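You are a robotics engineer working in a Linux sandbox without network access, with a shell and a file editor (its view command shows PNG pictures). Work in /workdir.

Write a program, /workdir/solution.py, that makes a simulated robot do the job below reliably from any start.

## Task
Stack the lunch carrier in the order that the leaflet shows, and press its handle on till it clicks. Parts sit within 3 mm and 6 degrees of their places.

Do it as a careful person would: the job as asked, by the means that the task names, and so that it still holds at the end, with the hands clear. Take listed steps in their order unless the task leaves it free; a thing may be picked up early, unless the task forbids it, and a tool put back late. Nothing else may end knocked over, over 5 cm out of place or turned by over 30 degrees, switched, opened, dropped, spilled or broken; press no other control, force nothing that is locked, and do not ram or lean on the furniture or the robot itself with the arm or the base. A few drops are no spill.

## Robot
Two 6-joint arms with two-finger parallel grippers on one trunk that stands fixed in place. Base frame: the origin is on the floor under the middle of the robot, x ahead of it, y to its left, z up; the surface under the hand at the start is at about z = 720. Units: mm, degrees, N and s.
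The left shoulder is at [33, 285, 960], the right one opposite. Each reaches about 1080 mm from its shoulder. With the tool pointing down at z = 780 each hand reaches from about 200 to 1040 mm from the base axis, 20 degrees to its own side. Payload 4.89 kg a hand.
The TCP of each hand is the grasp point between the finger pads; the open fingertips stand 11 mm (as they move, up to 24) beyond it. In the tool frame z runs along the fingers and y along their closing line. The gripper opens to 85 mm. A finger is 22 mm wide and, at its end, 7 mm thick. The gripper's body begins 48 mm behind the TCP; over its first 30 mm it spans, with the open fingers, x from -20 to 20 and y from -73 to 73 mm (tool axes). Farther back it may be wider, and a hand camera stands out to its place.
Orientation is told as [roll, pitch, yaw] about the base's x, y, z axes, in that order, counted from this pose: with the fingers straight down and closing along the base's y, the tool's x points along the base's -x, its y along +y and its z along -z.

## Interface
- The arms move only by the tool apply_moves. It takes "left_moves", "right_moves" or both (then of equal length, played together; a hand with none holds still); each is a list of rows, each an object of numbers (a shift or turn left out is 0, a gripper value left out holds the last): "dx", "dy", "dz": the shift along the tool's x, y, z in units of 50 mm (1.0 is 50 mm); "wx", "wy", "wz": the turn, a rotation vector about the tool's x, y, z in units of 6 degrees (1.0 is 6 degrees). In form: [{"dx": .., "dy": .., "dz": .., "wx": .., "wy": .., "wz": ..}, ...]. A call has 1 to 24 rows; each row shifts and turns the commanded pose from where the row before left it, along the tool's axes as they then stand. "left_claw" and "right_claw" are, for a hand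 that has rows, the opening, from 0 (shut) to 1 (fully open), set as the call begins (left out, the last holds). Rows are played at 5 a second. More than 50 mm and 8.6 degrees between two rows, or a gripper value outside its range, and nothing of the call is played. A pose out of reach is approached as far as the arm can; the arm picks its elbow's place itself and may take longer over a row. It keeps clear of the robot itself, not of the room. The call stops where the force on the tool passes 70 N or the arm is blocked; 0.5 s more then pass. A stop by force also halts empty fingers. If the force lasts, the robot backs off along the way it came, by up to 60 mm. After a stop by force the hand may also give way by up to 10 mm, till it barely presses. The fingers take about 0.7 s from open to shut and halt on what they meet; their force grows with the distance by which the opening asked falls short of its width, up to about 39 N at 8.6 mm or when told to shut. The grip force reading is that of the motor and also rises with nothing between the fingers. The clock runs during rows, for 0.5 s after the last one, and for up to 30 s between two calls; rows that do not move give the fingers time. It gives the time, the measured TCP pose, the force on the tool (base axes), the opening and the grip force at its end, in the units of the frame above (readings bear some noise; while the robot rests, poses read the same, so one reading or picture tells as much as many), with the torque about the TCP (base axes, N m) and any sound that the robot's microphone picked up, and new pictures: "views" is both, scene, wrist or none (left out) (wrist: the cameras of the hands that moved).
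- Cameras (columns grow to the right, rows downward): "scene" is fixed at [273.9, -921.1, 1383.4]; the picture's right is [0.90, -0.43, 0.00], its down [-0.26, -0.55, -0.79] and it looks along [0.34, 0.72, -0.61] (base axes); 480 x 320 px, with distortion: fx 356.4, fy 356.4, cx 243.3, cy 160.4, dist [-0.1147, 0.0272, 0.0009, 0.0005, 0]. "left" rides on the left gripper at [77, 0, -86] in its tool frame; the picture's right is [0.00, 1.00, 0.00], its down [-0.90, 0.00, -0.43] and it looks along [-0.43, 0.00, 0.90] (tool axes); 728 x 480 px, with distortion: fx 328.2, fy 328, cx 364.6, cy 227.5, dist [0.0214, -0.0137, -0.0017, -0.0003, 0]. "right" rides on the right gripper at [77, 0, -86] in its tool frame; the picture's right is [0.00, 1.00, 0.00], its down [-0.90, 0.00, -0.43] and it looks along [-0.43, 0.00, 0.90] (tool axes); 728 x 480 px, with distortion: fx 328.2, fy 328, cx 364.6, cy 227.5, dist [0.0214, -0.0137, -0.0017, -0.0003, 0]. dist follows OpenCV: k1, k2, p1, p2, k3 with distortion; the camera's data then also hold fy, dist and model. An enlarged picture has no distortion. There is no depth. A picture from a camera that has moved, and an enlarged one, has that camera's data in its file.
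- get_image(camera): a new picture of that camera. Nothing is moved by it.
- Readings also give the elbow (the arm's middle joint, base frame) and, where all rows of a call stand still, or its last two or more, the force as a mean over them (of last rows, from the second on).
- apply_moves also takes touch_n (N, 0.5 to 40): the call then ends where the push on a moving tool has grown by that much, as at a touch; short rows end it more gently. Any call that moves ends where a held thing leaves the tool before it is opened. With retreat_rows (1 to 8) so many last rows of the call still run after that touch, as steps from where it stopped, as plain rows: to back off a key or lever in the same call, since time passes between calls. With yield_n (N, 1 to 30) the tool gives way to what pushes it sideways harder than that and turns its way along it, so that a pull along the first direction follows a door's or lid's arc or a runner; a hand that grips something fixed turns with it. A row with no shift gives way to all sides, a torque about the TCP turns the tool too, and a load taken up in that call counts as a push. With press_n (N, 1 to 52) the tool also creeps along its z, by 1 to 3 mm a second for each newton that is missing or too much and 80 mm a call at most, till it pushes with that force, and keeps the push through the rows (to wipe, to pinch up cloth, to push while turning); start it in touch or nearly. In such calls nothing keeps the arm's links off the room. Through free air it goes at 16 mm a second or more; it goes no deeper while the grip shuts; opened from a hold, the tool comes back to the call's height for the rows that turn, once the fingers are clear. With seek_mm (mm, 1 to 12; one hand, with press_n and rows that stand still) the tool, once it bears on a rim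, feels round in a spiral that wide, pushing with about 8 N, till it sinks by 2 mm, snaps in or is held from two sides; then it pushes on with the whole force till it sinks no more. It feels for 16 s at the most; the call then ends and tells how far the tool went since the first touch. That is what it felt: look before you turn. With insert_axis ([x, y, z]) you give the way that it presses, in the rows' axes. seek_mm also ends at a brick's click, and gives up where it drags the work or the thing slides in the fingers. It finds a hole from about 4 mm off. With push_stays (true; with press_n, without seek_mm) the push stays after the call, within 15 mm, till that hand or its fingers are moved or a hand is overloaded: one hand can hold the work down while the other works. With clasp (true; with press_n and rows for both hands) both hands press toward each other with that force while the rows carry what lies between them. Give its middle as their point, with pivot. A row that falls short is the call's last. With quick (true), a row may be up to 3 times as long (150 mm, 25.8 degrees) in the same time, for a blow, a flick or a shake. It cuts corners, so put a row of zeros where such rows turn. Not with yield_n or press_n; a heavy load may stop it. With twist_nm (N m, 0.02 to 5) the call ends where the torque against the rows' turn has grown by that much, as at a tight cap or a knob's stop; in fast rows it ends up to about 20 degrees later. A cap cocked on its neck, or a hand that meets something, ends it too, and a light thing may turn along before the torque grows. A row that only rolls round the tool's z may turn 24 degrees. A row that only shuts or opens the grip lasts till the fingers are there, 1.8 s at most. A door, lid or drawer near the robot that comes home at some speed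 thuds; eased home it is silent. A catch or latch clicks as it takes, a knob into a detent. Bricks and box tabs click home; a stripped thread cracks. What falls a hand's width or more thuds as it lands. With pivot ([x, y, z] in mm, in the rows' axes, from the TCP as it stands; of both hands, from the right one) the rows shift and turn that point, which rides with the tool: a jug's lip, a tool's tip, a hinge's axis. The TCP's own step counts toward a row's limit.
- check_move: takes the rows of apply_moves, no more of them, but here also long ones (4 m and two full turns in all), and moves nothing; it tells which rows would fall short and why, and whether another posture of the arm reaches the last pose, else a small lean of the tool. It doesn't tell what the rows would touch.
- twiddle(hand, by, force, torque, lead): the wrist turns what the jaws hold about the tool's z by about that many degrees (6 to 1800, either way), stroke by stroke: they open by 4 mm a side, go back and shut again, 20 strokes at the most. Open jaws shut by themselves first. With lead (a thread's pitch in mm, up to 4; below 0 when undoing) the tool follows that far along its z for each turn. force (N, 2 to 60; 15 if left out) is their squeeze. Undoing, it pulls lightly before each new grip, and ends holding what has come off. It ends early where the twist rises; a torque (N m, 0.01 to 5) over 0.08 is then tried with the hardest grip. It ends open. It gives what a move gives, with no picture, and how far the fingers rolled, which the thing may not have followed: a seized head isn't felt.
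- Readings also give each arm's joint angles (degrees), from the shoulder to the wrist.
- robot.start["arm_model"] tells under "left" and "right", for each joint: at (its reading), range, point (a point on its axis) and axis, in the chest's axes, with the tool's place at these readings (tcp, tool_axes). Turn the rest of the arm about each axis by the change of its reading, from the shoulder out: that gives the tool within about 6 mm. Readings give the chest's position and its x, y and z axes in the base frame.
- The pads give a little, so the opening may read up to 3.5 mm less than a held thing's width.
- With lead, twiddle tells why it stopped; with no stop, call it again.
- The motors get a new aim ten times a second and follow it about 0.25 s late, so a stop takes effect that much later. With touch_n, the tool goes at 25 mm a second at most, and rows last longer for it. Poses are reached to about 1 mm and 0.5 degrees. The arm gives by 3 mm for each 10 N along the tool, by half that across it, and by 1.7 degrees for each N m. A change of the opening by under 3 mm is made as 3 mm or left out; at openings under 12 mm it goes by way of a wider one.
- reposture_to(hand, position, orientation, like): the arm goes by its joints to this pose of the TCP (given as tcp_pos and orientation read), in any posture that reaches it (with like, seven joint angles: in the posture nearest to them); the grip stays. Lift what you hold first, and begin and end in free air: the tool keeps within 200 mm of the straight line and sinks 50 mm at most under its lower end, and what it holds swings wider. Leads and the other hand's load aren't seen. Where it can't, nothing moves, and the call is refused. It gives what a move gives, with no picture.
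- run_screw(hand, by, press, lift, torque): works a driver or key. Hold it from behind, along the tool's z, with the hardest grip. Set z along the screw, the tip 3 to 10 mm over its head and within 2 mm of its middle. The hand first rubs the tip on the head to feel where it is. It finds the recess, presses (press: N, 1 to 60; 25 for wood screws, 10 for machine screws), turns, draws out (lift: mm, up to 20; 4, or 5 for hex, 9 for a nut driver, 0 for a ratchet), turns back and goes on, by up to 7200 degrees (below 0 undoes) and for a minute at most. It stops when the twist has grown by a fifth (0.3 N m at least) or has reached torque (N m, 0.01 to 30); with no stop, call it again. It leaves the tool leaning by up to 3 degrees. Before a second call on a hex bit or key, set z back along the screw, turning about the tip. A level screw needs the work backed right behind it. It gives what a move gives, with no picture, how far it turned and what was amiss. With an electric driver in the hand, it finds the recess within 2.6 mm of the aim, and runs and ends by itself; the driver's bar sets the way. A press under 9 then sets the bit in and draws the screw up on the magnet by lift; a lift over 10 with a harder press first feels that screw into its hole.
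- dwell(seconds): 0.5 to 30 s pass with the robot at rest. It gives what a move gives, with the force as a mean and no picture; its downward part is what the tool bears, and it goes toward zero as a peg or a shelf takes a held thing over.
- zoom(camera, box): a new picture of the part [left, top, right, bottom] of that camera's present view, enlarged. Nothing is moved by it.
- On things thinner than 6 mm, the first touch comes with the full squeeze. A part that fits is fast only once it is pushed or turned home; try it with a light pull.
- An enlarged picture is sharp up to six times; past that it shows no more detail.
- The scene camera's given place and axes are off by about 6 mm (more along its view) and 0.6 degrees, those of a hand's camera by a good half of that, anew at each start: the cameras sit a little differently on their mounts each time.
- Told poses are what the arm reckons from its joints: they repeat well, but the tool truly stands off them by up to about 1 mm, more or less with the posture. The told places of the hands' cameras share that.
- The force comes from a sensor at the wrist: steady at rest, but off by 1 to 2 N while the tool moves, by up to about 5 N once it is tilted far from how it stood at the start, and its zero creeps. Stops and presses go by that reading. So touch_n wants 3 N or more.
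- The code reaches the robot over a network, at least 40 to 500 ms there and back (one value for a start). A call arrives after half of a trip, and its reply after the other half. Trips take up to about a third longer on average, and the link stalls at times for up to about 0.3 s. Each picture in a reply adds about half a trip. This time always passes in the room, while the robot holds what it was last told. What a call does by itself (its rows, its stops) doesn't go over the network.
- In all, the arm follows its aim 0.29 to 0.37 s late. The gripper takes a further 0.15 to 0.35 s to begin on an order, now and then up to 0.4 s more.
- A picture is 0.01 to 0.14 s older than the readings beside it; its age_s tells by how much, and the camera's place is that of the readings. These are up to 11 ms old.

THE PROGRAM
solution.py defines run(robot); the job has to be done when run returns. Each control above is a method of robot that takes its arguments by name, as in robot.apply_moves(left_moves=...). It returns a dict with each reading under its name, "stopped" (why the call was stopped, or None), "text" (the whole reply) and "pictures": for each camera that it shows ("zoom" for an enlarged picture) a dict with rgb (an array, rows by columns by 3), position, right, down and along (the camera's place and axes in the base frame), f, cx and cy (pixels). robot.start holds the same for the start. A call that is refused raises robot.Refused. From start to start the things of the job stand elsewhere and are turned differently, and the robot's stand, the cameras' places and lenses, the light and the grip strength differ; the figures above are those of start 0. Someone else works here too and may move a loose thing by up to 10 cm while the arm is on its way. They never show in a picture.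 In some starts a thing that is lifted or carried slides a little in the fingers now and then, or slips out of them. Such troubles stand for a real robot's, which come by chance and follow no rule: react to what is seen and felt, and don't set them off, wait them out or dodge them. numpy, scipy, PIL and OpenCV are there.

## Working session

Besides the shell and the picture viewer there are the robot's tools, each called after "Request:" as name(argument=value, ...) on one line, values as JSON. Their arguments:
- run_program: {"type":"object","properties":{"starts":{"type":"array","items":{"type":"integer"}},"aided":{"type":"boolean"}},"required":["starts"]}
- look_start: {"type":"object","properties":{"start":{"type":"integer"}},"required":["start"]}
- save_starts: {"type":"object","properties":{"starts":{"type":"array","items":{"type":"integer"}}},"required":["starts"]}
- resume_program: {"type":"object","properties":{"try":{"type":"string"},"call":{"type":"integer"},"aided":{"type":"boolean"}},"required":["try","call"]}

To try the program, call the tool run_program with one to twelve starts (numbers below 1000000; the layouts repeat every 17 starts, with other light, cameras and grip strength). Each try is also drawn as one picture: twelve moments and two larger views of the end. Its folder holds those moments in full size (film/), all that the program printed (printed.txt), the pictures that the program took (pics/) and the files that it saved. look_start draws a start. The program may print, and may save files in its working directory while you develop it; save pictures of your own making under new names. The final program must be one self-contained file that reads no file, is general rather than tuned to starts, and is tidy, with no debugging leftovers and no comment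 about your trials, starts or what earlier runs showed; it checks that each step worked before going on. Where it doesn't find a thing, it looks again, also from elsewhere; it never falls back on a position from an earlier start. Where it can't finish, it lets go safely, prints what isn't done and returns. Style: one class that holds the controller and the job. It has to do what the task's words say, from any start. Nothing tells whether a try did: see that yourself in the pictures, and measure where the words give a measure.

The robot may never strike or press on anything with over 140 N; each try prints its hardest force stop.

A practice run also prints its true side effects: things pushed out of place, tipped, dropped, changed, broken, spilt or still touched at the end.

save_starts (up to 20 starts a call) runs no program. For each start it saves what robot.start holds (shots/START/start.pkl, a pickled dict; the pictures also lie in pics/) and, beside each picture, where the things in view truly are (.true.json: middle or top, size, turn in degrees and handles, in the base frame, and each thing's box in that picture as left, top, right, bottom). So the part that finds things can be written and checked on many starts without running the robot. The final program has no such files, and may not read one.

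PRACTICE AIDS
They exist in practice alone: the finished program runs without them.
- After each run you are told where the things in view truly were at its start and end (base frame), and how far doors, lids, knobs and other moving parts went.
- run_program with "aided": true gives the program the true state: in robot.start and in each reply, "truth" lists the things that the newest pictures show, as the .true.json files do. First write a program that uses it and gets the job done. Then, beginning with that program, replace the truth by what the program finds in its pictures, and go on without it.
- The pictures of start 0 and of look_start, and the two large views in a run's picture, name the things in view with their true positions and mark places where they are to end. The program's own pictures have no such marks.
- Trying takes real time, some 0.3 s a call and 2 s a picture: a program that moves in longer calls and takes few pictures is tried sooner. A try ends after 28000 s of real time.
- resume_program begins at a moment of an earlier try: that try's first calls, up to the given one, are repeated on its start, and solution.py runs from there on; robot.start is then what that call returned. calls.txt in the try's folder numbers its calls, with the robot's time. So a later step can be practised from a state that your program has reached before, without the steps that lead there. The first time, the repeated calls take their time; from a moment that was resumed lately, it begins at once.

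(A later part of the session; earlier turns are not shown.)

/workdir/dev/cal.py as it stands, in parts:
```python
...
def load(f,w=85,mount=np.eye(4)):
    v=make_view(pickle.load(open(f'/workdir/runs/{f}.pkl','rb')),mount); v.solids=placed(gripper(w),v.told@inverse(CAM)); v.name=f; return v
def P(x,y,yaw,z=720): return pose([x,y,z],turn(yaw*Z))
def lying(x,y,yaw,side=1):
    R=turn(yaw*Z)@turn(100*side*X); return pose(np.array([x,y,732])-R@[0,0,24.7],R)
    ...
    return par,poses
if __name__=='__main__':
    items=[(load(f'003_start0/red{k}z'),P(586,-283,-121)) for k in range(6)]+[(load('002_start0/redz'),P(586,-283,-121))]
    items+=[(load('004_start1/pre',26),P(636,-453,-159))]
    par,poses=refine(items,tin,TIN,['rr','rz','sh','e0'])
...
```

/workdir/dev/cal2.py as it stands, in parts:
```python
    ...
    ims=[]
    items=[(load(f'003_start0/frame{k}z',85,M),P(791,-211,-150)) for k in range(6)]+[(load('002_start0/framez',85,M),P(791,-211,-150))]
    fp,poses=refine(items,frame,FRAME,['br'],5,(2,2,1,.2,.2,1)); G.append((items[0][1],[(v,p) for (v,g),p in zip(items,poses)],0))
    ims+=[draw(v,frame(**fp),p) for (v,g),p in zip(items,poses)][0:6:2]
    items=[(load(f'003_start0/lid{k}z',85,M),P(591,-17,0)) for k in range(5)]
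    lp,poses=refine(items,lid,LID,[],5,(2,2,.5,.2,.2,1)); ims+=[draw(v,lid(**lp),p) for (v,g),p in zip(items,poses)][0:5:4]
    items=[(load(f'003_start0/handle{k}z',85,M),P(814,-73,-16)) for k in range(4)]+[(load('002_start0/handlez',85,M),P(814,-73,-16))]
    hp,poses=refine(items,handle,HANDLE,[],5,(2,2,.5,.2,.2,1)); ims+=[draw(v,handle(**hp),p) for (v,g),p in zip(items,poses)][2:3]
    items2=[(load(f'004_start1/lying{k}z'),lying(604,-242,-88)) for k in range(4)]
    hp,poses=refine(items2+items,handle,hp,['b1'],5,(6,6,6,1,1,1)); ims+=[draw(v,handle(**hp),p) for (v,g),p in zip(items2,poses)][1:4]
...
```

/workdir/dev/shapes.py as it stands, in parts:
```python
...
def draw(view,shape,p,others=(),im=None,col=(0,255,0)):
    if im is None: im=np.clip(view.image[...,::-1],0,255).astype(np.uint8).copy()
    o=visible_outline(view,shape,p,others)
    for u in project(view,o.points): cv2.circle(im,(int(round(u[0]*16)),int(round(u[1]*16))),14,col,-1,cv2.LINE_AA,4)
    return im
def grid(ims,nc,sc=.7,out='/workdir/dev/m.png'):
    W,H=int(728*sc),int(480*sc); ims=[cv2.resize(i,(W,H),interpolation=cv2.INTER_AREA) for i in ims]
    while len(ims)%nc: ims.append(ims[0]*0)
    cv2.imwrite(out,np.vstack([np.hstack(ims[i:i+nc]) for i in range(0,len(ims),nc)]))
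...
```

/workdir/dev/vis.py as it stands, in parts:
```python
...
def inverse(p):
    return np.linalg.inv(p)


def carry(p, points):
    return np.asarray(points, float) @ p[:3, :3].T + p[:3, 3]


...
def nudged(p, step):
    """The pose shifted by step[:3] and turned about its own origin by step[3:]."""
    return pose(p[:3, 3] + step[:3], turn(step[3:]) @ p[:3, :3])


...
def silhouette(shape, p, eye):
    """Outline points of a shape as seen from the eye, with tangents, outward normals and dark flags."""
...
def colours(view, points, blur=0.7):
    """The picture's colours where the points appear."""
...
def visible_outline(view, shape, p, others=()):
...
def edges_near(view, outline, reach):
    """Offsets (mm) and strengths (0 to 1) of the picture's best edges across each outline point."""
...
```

View /workdir/dev/m.png

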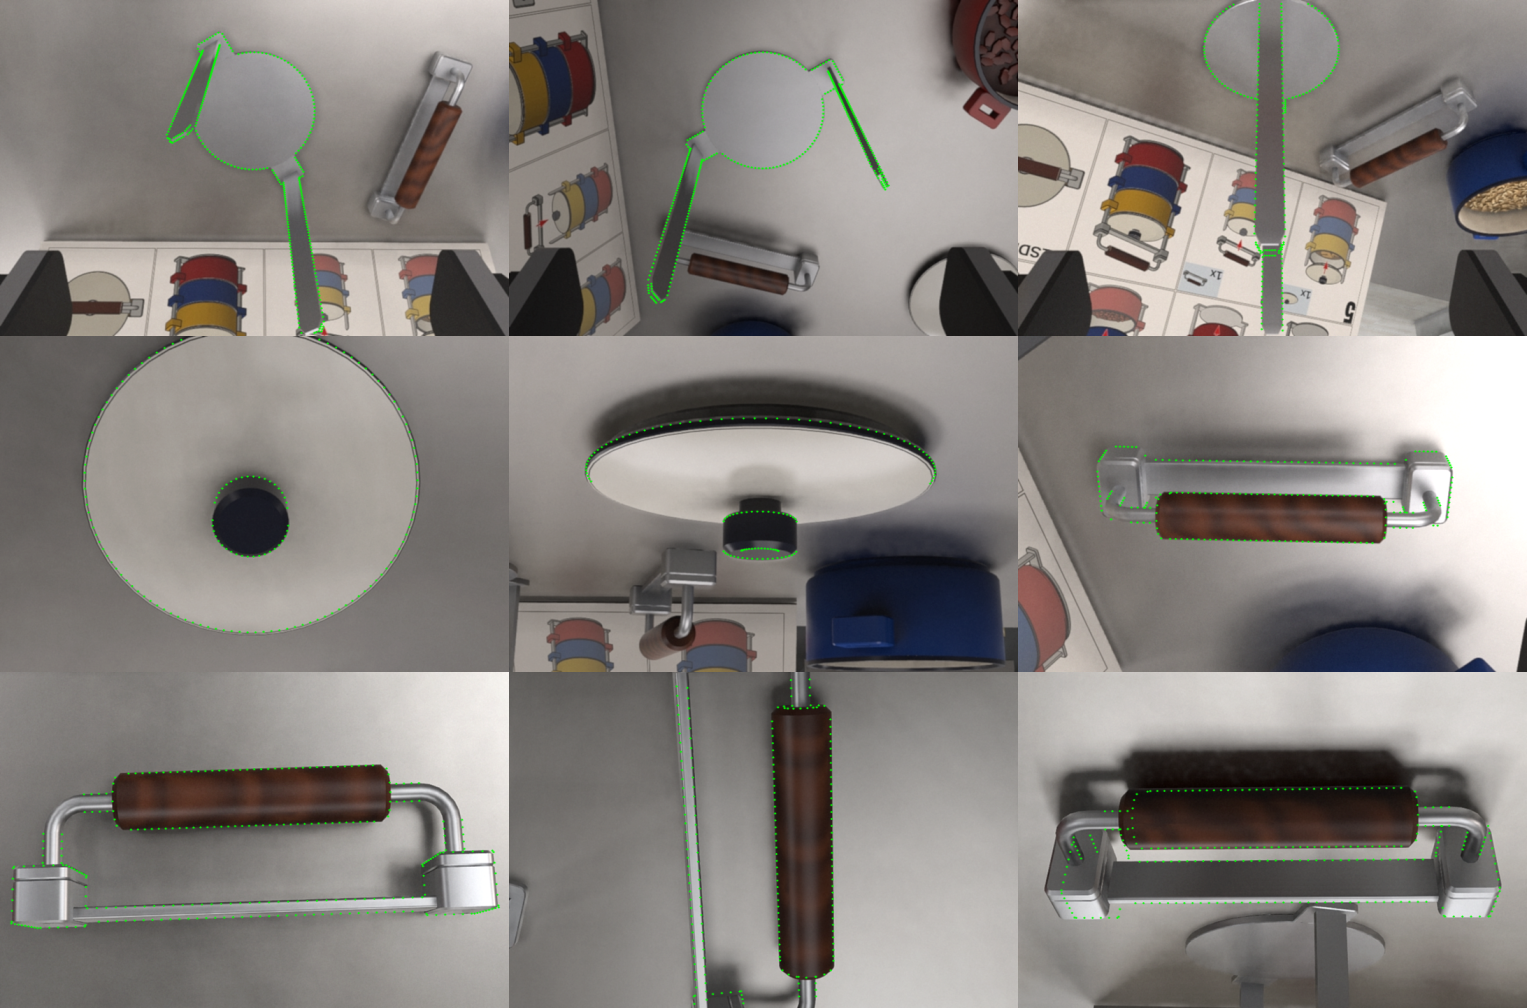

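```bash
cd /workdir/dev; cat > cal3.py <<'E'
from cal import *
from scipy.sparse import lil_matrix
import json
FN=dict(tin=tin,frame=frame,lid=lid,handle=handle)
PAR=dict(tin=dict(rr=54.1,rw=1.8,rz=53.7,rh=.85,rc=.2,e0=56,e1=75.7,ew=13.5,ez0=34.3,ez1=47.3,ec=.63,sh=6,sx=66.1,sa=2.45,sb=8),
 frame=dict(br=51.6,bt=2.5,tw=11.5,tl=72,sx=66.1,st=1.45,sw=7,zs=191,zt=198,wt=3.4,tt=.6),
 lid=dict(r=56,z=6.7,h=1,kr=11.8,kz=25.4,kh=5.4,kc=1.),
 handle=dict(gz=40.5,gr=9.2,gl=45,b0=58,b1=75,bw=13.3,bh=17.5,bc=1.,cz=3,ch=1.5,cw=8,wx=66.1,wr=3))
FIX=['tin.rz','tin.rc','tin.sh','tin.e0','handle.bc','frame.zt','lid.kc']
def bundle(objs,views,mounts,rounds=5,focal=False):
    # objs: name->(kind,pose,sig); views: (file,w,obj,mountname)
    keys=[(k,a) for k in PAR for a in PAR[k] if f'{k}.{a}' not in FIX and any(o[0]==k for o in objs.values())]
    on=list(objs); mn=list(mounts); V=[load(f,w) for f,w,o,m in views]
    nk=len(keys); io=nk; im=io+6*len(on); iv=im+7*len(mn)
    x=np.zeros(iv+6*len(V)); x[:nk]=[PAR[k][a] for k,a in keys]; p0=x[:nk].copy()
    for j,m in enumerate(mn): x[im+7*j:][:6]=mounts[m]
    def state(x):
        par={k:dict(v) for k,v in PAR.items()}
        for (k,a),val in zip(keys,x): par[k][a]=val
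        sh={k:FN[k](**par[k]) for k in set(o[0] for o in objs.values())}
        op={n:nudged(objs[n][1],x[io+6*j:][:6]) for j,n in enumerate(on)}
        cams=[v.told@nudged(np.eye(4),x[im+7*mn.index(w[3]):][:6]+x[iv+6*i:][:6]) for i,(v,w) in enumerate(zip(V,views))]
        return par,sh,op,cams
    for it in range(rounds):
        par,sh,op,cams=state(x); obs=[]
        for v,w,c in zip(V,views,cams):
            v.camera=c; v.eye=c[:3,3]; s=sh[objs[w[2]][0]]
            r=fit([v],s,op[w[2]],(3,3,3,.5,.5,1),8 if it==0 else 3)
            o=visible_outline(v,s,r.pose); off,st,px=edges_near(v,o,3.)
            m=st*np.exp(-.5*(off/[1.5,1.,.7,.5,.4,.4,.4][it])**2); k=m.argmax(1); a=np.arange(len(k)); ok=m[a,k]>.25
            ci=inverse(c); obs.append((o.index[ok],carry(ci,(o.points+o.normal*off[a,k][:,None])[ok]),o.normal[ok]@c[:3,:3],r.support))
        def res(x):
            par,sh,op,cams=state(x); out=[(x[:nk]-p0)/2]
            for j,n in enumerate(on): out.append(x[io+6*j:][:6]/objs[n][2])
            for j,n in enumerate(mn): out.append(x[im+7*j:][:7]/[4,4,4,.4,.4,.4,1 if focal else 1e-3])
            out.append((x[iv:].reshape(-1,6)/[.3,.3,.3,.06,.06,.06]).ravel())
            for v,w,c,o in zip(V,views,cams,obs):
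                pts=carry(inverse(c),silhouette(sh[objs[w[2]][0]],op[w[2]],c[:3,3])[0][o[0]]); k=1+x[im+7*mn.index(w[3])+6]/100
                pts=pts*[k,k,1]; y=o[1]*(pts[:,2]/o[1][:,2])[:,None]
                e=((pts-y)*o[2]).sum(1)/.2; out.append(np.sign(e)*np.sqrt(2*(np.sqrt(1+e*e*4)-1))/2*.6)
            return np.concatenate(out)
        for _ in range(4):
            r0=res(x); J=np.stack([(res(x+1e-3*e)-r0)/1e-3 for e in np.eye(len(x))],1); x=x-np.linalg.solve(J.T@J,J.T@r0)
    par,sh,op,cams=state(x); sd=np.sqrt(np.diag(np.linalg.inv(J.T@J)))
    for k in sh: print(k,{a:round(float(b),2) for a,b in par[k].items()})
    for j,n in enumerate(on): print(n,x[io+6*j:][:6])
    for j,n in enumerate(mn): print(n,x[im+7*j:][:7],sd[im+7*j:][:7])
    print('view err rms',x[iv:].reshape(-1,6).std(0),'support',np.array([o[3] for o in obs]))
    return par,sh,op,cams,V
if __name__=='__main__':
    S=np.array([1,1,.1,.02,.02,1.])
    objs=dict(r0=('tin',P(586,-283,-121),S),f0=('frame',P(791,-211,-150),S),l0=('lid',P(591,-17,0),S),h0=('handle',P(814,-73,-16),S),
      h1=('handle',lying(604,-242,-88),np.array([1,1,1,.1,1,1])),r1=('tin',P(636,-453,-159),S))
    views=[(f'003_start0/red{k}z',85,'r0','m0') for k in range(6)]+[('003_start0/red0',85,'r0','m0')]+[(f'003_start0/frame{k}z',85,'f0','m0') for k in range(6)]+[(f'003_start0/lid{k}z',85,'l0','m0') for k in (0,1,4)]+[(f'003_start0/handle{k}z',85,'h0','m0') for k in range(4)]
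    views+=[(f'004_start1/lying{k}z',85,'h1','m1') for k in range(4)]+[('004_start1/hpre',85,'h1','m1'),('004_start1/pre',26,'r1','m1')]
    par,sh,op,cams,V=bundle(objs,views,dict(m0=[1.2,2,0,.38,-.08,.13],m1=[2,-2,8,0,0,0]),focal=True)
    grid([draw(V[i],sh[objs[views[i][2]][0]],op[views[i][2]]) for i in (-1,-2,-3,-4,-5,10)],3)
E
time python3 cal3.py
```

```text
tin {'rr': 53.66, 'rw': 1.8, 'rz': 53.7, 'rh': 0.84, 'rc': 0.2, 'e0': 56.0, 'e1': 75.26, 'ew': 13.39, 'ez0': 34.38, 'ez1': 47.52, 'ec': 0.86, 'sh': 6.0, 'sx': 65.58, 'sa': 2.43, 'sb': 7.95}
frame {'br': 51.31, 'bt': 2.14, 'tw': 11.38, 'tl': 71.48, 'sx': 65.95, 'st': 1.45, 'sw': 6.94, 'zs': 191.05, 'zt': 198.0, 'wt': 3.33, 'tt': 0.63}
lid {'r': 55.95, 'z': 6.96, 'h': 0.52, 'kr': 11.74, 'kz': 25.43, 'kh': 5.39, 'kc': 1.0}
handle {'gz': 40.0, 'gr': 9.22, 'gl': 44.4, 'b0': 57.31, 'b1': 74.08, 'bw': 13.27, 'bh': 18.13, 'bc': 1.0, 'cz': 3.46, 'ch': 1.16, 'cw': 8.07, 'wx': 65.72, 'wr': 2.91}
r0 [ 0.46 -0.74 -0.09 -0.01 -0.01  0.55]
f0 [ 0.08 -0.66  0.05  0.   -0.02  0.26]
l0 [-0.24 -0.79  0.   -0.   -0.    0.04]
h0 [-0.56 -0.78 -0.01 -0.    0.   -0.08]
h1 [-0.28  1.36  0.88  0.03  0.66 -0.13]
r1 [ 1.09  1.69 -0.01 -0.   -0.   -0.05]
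m0 [ 0.39  2.08  1.82  0.38  0.09 -0.05 -0.31] [0.19 0.16 0.63 0.03 0.04 0.05 0.22]
m1 [ 1.95  2.19 15.17  0.75  0.14  0.02 -0.69] [0.39 0.39 0.46 0.1  0.1  0.15 0.27]
view err rms [0.13 0.15 0.24 0.04 0.03 0.03] support [0.92 0.94 0.93 0.93 0.89 0.76 0.59 0.77 0.73 0.71 0.72 0.77 0.71 0.83 0.84 0.83 0.75 0.79 0.76 0.66 0.88 0.86 0.91 0.9  0.67 0.81]
real	0m37.166s
user	0m38.817s
sys	0m0.337s
```

View /workdir/dev/m.png

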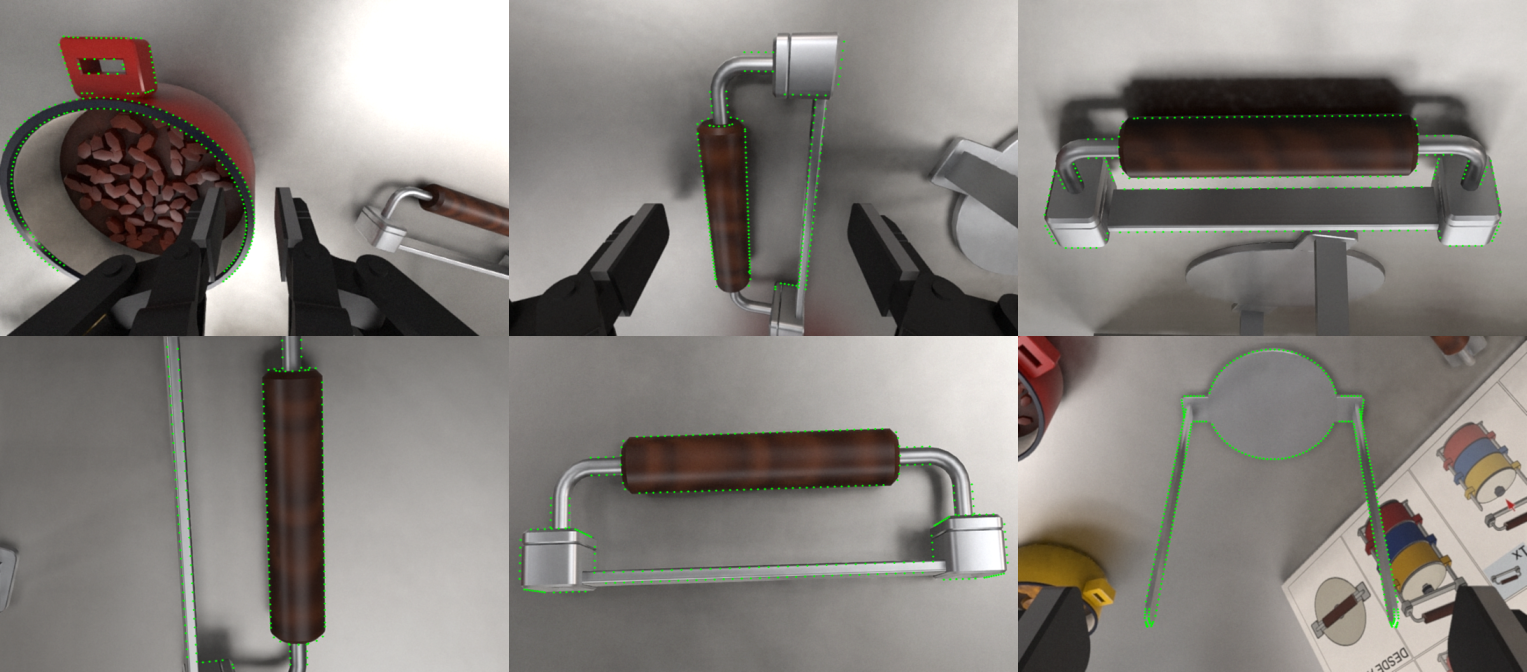

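```bash
cd /workdir/dev; cat > f1.py <<'E'
from cal import *
ims=[]
for s in range(17):
  o=[]
  for h in ('left','right'):
    p=pickle.load(open(f'../shots/{s}/start.pkl','rb'))['pictures'][h]; g=p['rgb'].max(2)
    m=cv2.morphologyEx((g<75).astype(np.uint8),cv2.MORPH_OPEN,np.ones((7,7))); n,l=cv2.connectedComponents(m)
    a=np.argwhere(l[:340,:364]==l[440,150]); b=np.argwhere(l[:340,364:]==l[440,580])
    o+=[a[:,1].max(),b[:,1].min()+364,b[:,1].min()+364-a[:,1].max(),a[:,0].min(),b[:,0].min(),'|',p['f'],p['cx'],p['cy'],'||']
    if s in(0,1,5,8,10,13) and h=='right': ims.append((255*(p['rgb'][...,::-1]/255)**.55).astype(np.uint8))
  print(s,*o)
grid(ims,3)
E
python3 f1.py
```

```text
0 246 489 243 288 288 | 328.2 364.6 227.5 || 247 477 230 281 280 | 328.2 364.6 227.5 ||
1 250 473 223 257 281 | 328.2 364.6 227.5 || 262 457 195 291 290 | 328.2 364.6 227.5 ||
2 250 484 234 288 288 | 328.2 364.6 227.5 || 233 478 245 297 294 | 328.2 364.6 227.5 ||
3 256 488 232 285 284 | 328.2 364.6 227.5 || 249 476 227 285 262 | 328.2 364.6 227.5 ||
4 280 479 199 288 290 | 328.2 364.6 227.5 || 255 478 223 273 272 | 328.2 364.6 227.5 ||
5 261 475 214 191 282 | 328.2 364.6 227.5 || 240 466 226 290 288 | 328.2 364.6 227.5 ||
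6 252 491 239 282 285 | 328.2 364.6 227.5 || 256 484 228 287 286 | 328.2 364.6 227.5 ||
7 252 488 236 289 290 | 328.2 364.6 227.5 || 246 490 244 293 294 | 328.2 364.6 227.5 ||
8 241 475 234 283 283 | 328.2 364.6 227.5 || 228 475 247 293 289 | 328.2 364.6 227.5 ||
9 236 479 243 294 293 | 328.2 364.6 227.5 || 245 477 232 277 278 | 328.2 364.6 227.5 ||
10 260 473 213 277 276 | 328.2 364.6 227.5 || 263 476 213 275 275 | 328.2 364.6 227.5 ||
11 244 478 234 285 287 | 328.2 364.6 227.5 || 254 482 228 284 283 | 328.2 364.6 227.5 ||
12 256 489 233 291 291 | 328.2 364.6 227.5 || 250 474 224 288 286 | 328.2 364.6 227.5 ||
13 302 481 179 262 280 | 328.2 364.6 227.5 || 251 483 232 285 282 | 328.2 364.6 227.5 ||
14 253 483 230 286 284 | 328.2 364.6 227.5 || 234 458 224 282 282 | 328.2 364.6 227.5 ||
15 259 485 226 276 275 | 328.2 364.6 227.5 || 253 491 238 253 280 | 328.2 364.6 227.5 ||
16 249 364 115 270 0 | 328.2 364.6 227.5 || 254 486 232 289 287 | 328.2 364.6 227.5 ||
```

View /workdir/dev/m.png

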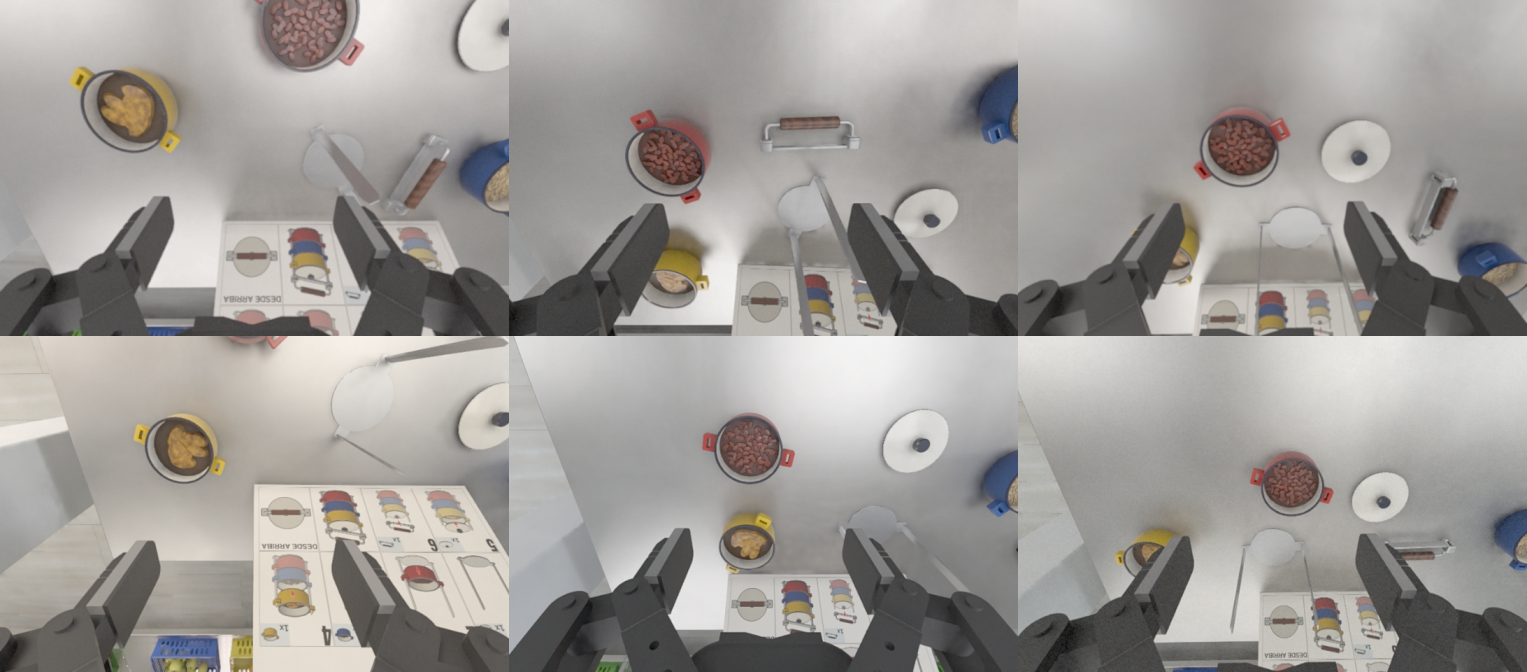

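```bash
cd /workdir/dev; sed -i 's/focal=True)/focal=False)/; s/m1=\[2,-2,8,0,0,0\]/m1=[2,2,14,.7,.1,0]/' cal3.py; python3 cal3.py; cat > lf.py <<'E'
from cal import *
M=nudged(np.eye(4),np.array([.4,2.08,1.5,.38,.09,-.05]))
v=load('002_start0/leaf',85,M)
def ray(v,u):
    q=cv2.undistortPoints(np.array([[u]],float),np.array([[v.focal[0],0,v.centre[0]],[0,v.focal[1],v.centre[1]],[0,0,1]]),v.dist)[0,0]; return v.camera[:3,:3]@[q[0],q[1],1]
for u,z in [((165,93),721),((562,92),721),((149,388),984),((579,387),984)]:
    d=ray(v,u); print(v.eye+d*(z-v.eye[2])/d[2])
def face(v,x,y,t):
    a,b=np.meshgrid(np.arange(-230,230,.5),np.arange(310,-10,-.5))
    Pn=np.stack([x+b*np.sin(np.radians(t)),y-a,720+b*np.cos(np.radians(t))],-1)
    return colours(v,Pn)
im=np.clip(face(v,918,-200,25.),0,255)[...,::-1].astype(np.uint8).copy()
for a in range(-200,201,50): cv2.putText(im,str(a),((a+230)*2-10,635),0,.35,(0,255,0)); cv2.line(im,((a+230)*2,610),((a+230)*2,622),(0,255,0))
for b in range(0,301,50): cv2.putText(im,str(b),(0,(310-b)*2),0,.35,(0,255,0)); cv2.line(im,(25,(310-b)*2),(40,(310-b)*2),(0,255,0))
cv2.imwrite('m.png',im)
g=im.mean(2)
from scipy.signal import find_peaks
r=g[400:420].mean(0); print('cols',find_peaks(-r,prominence=12)[0]/2-230)
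c=g[:,250:258].mean(1); print('rows',310-find_peaks(-c,prominence=10)[0]/2)
E
python3 lf.py
```

```text
lid {'r': 55.72, 'z': 6.95, 'h': 0.52, 'kr': 11.71, 'kz': 25.38, 'kh': 5.36, 'kc': 1.0}
frame {'br': 51.13, 'bt': 2.25, 'tw': 11.33, 'tl': 71.11, 'sx': 65.75, 'st': 1.44, 'sw': 6.92, 'zs': 190.72, 'zt': 198.0, 'wt': 3.24, 'tt': 0.66}
tin {'rr': 53.48, 'rw': 1.79, 'rz': 53.7, 'rh': 0.84, 'rc': 0.2, 'e0': 56.0, 'e1': 75.01, 'ew': 13.36, 'ez0': 34.45, 'ez1': 47.55, 'ec': 0.93, 'sh': 6.0, 'sx': 65.35, 'sa': 2.43, 'sb': 7.93}
handle {'gz': 39.84, 'gr': 9.19, 'gl': 44.25, 'b0': 57.08, 'b1': 73.79, 'bw': 13.22, 'bh': 18.07, 'bc': 1.0, 'cz': 3.44, 'ch': 1.16, 'cw': 8.04, 'wx': 65.45, 'wr': 2.91}
r0 [ 0.45 -0.74 -0.1  -0.01 -0.01  0.55]
f0 [ 0.08 -0.68  0.06 -0.   -0.02  0.27]
l0 [-0.28 -0.79  0.   -0.   -0.    0.04]
h0 [-0.59 -0.78  0.   -0.    0.   -0.09]
h1 [-0.3   1.49  0.76  0.03  0.66 -0.12]
r1 [ 0.85  1.82 -0.   -0.   -0.   -0.05]
m0 [ 0.38  2.18  1.9   0.41  0.1  -0.06 -0.  ] [0.19 0.16 0.33 0.03 0.04 0.05 0.  ]
m1 [ 1.99  2.11 14.7   0.71  0.14  0.02 -0.  ] [0.39 0.39 0.33 0.1  0.1  0.14 0.  ]
view err rms [0.13 0.17 0.24 0.04 0.03 0.03] support [0.92 0.94 0.93 0.93 0.89 0.76 0.59 0.76 0.74 0.71 0.71 0.76 0.73 0.83 0.84 0.83 0.75 0.79 0.76 0.66 0.88 0.86 0.91 0.9  0.66 0.81]
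[ 922.06 -412.43  721.  ]
[920.82  10.21 721.  ]
[1073.14 -412.28  984.  ]
[1066.23    8.39  984.  ]
cols [-228.  -226.  -223.5 -222.5 -220.  -195.  -146.5  -97.5  -66.5  -57.5  -30.     2.    22.5   48.5   78.   100.5  149.5  198. ]
rows [301.5 278.5 246.  144.  133.  126.    9.5  -0.5  -6. ]
```

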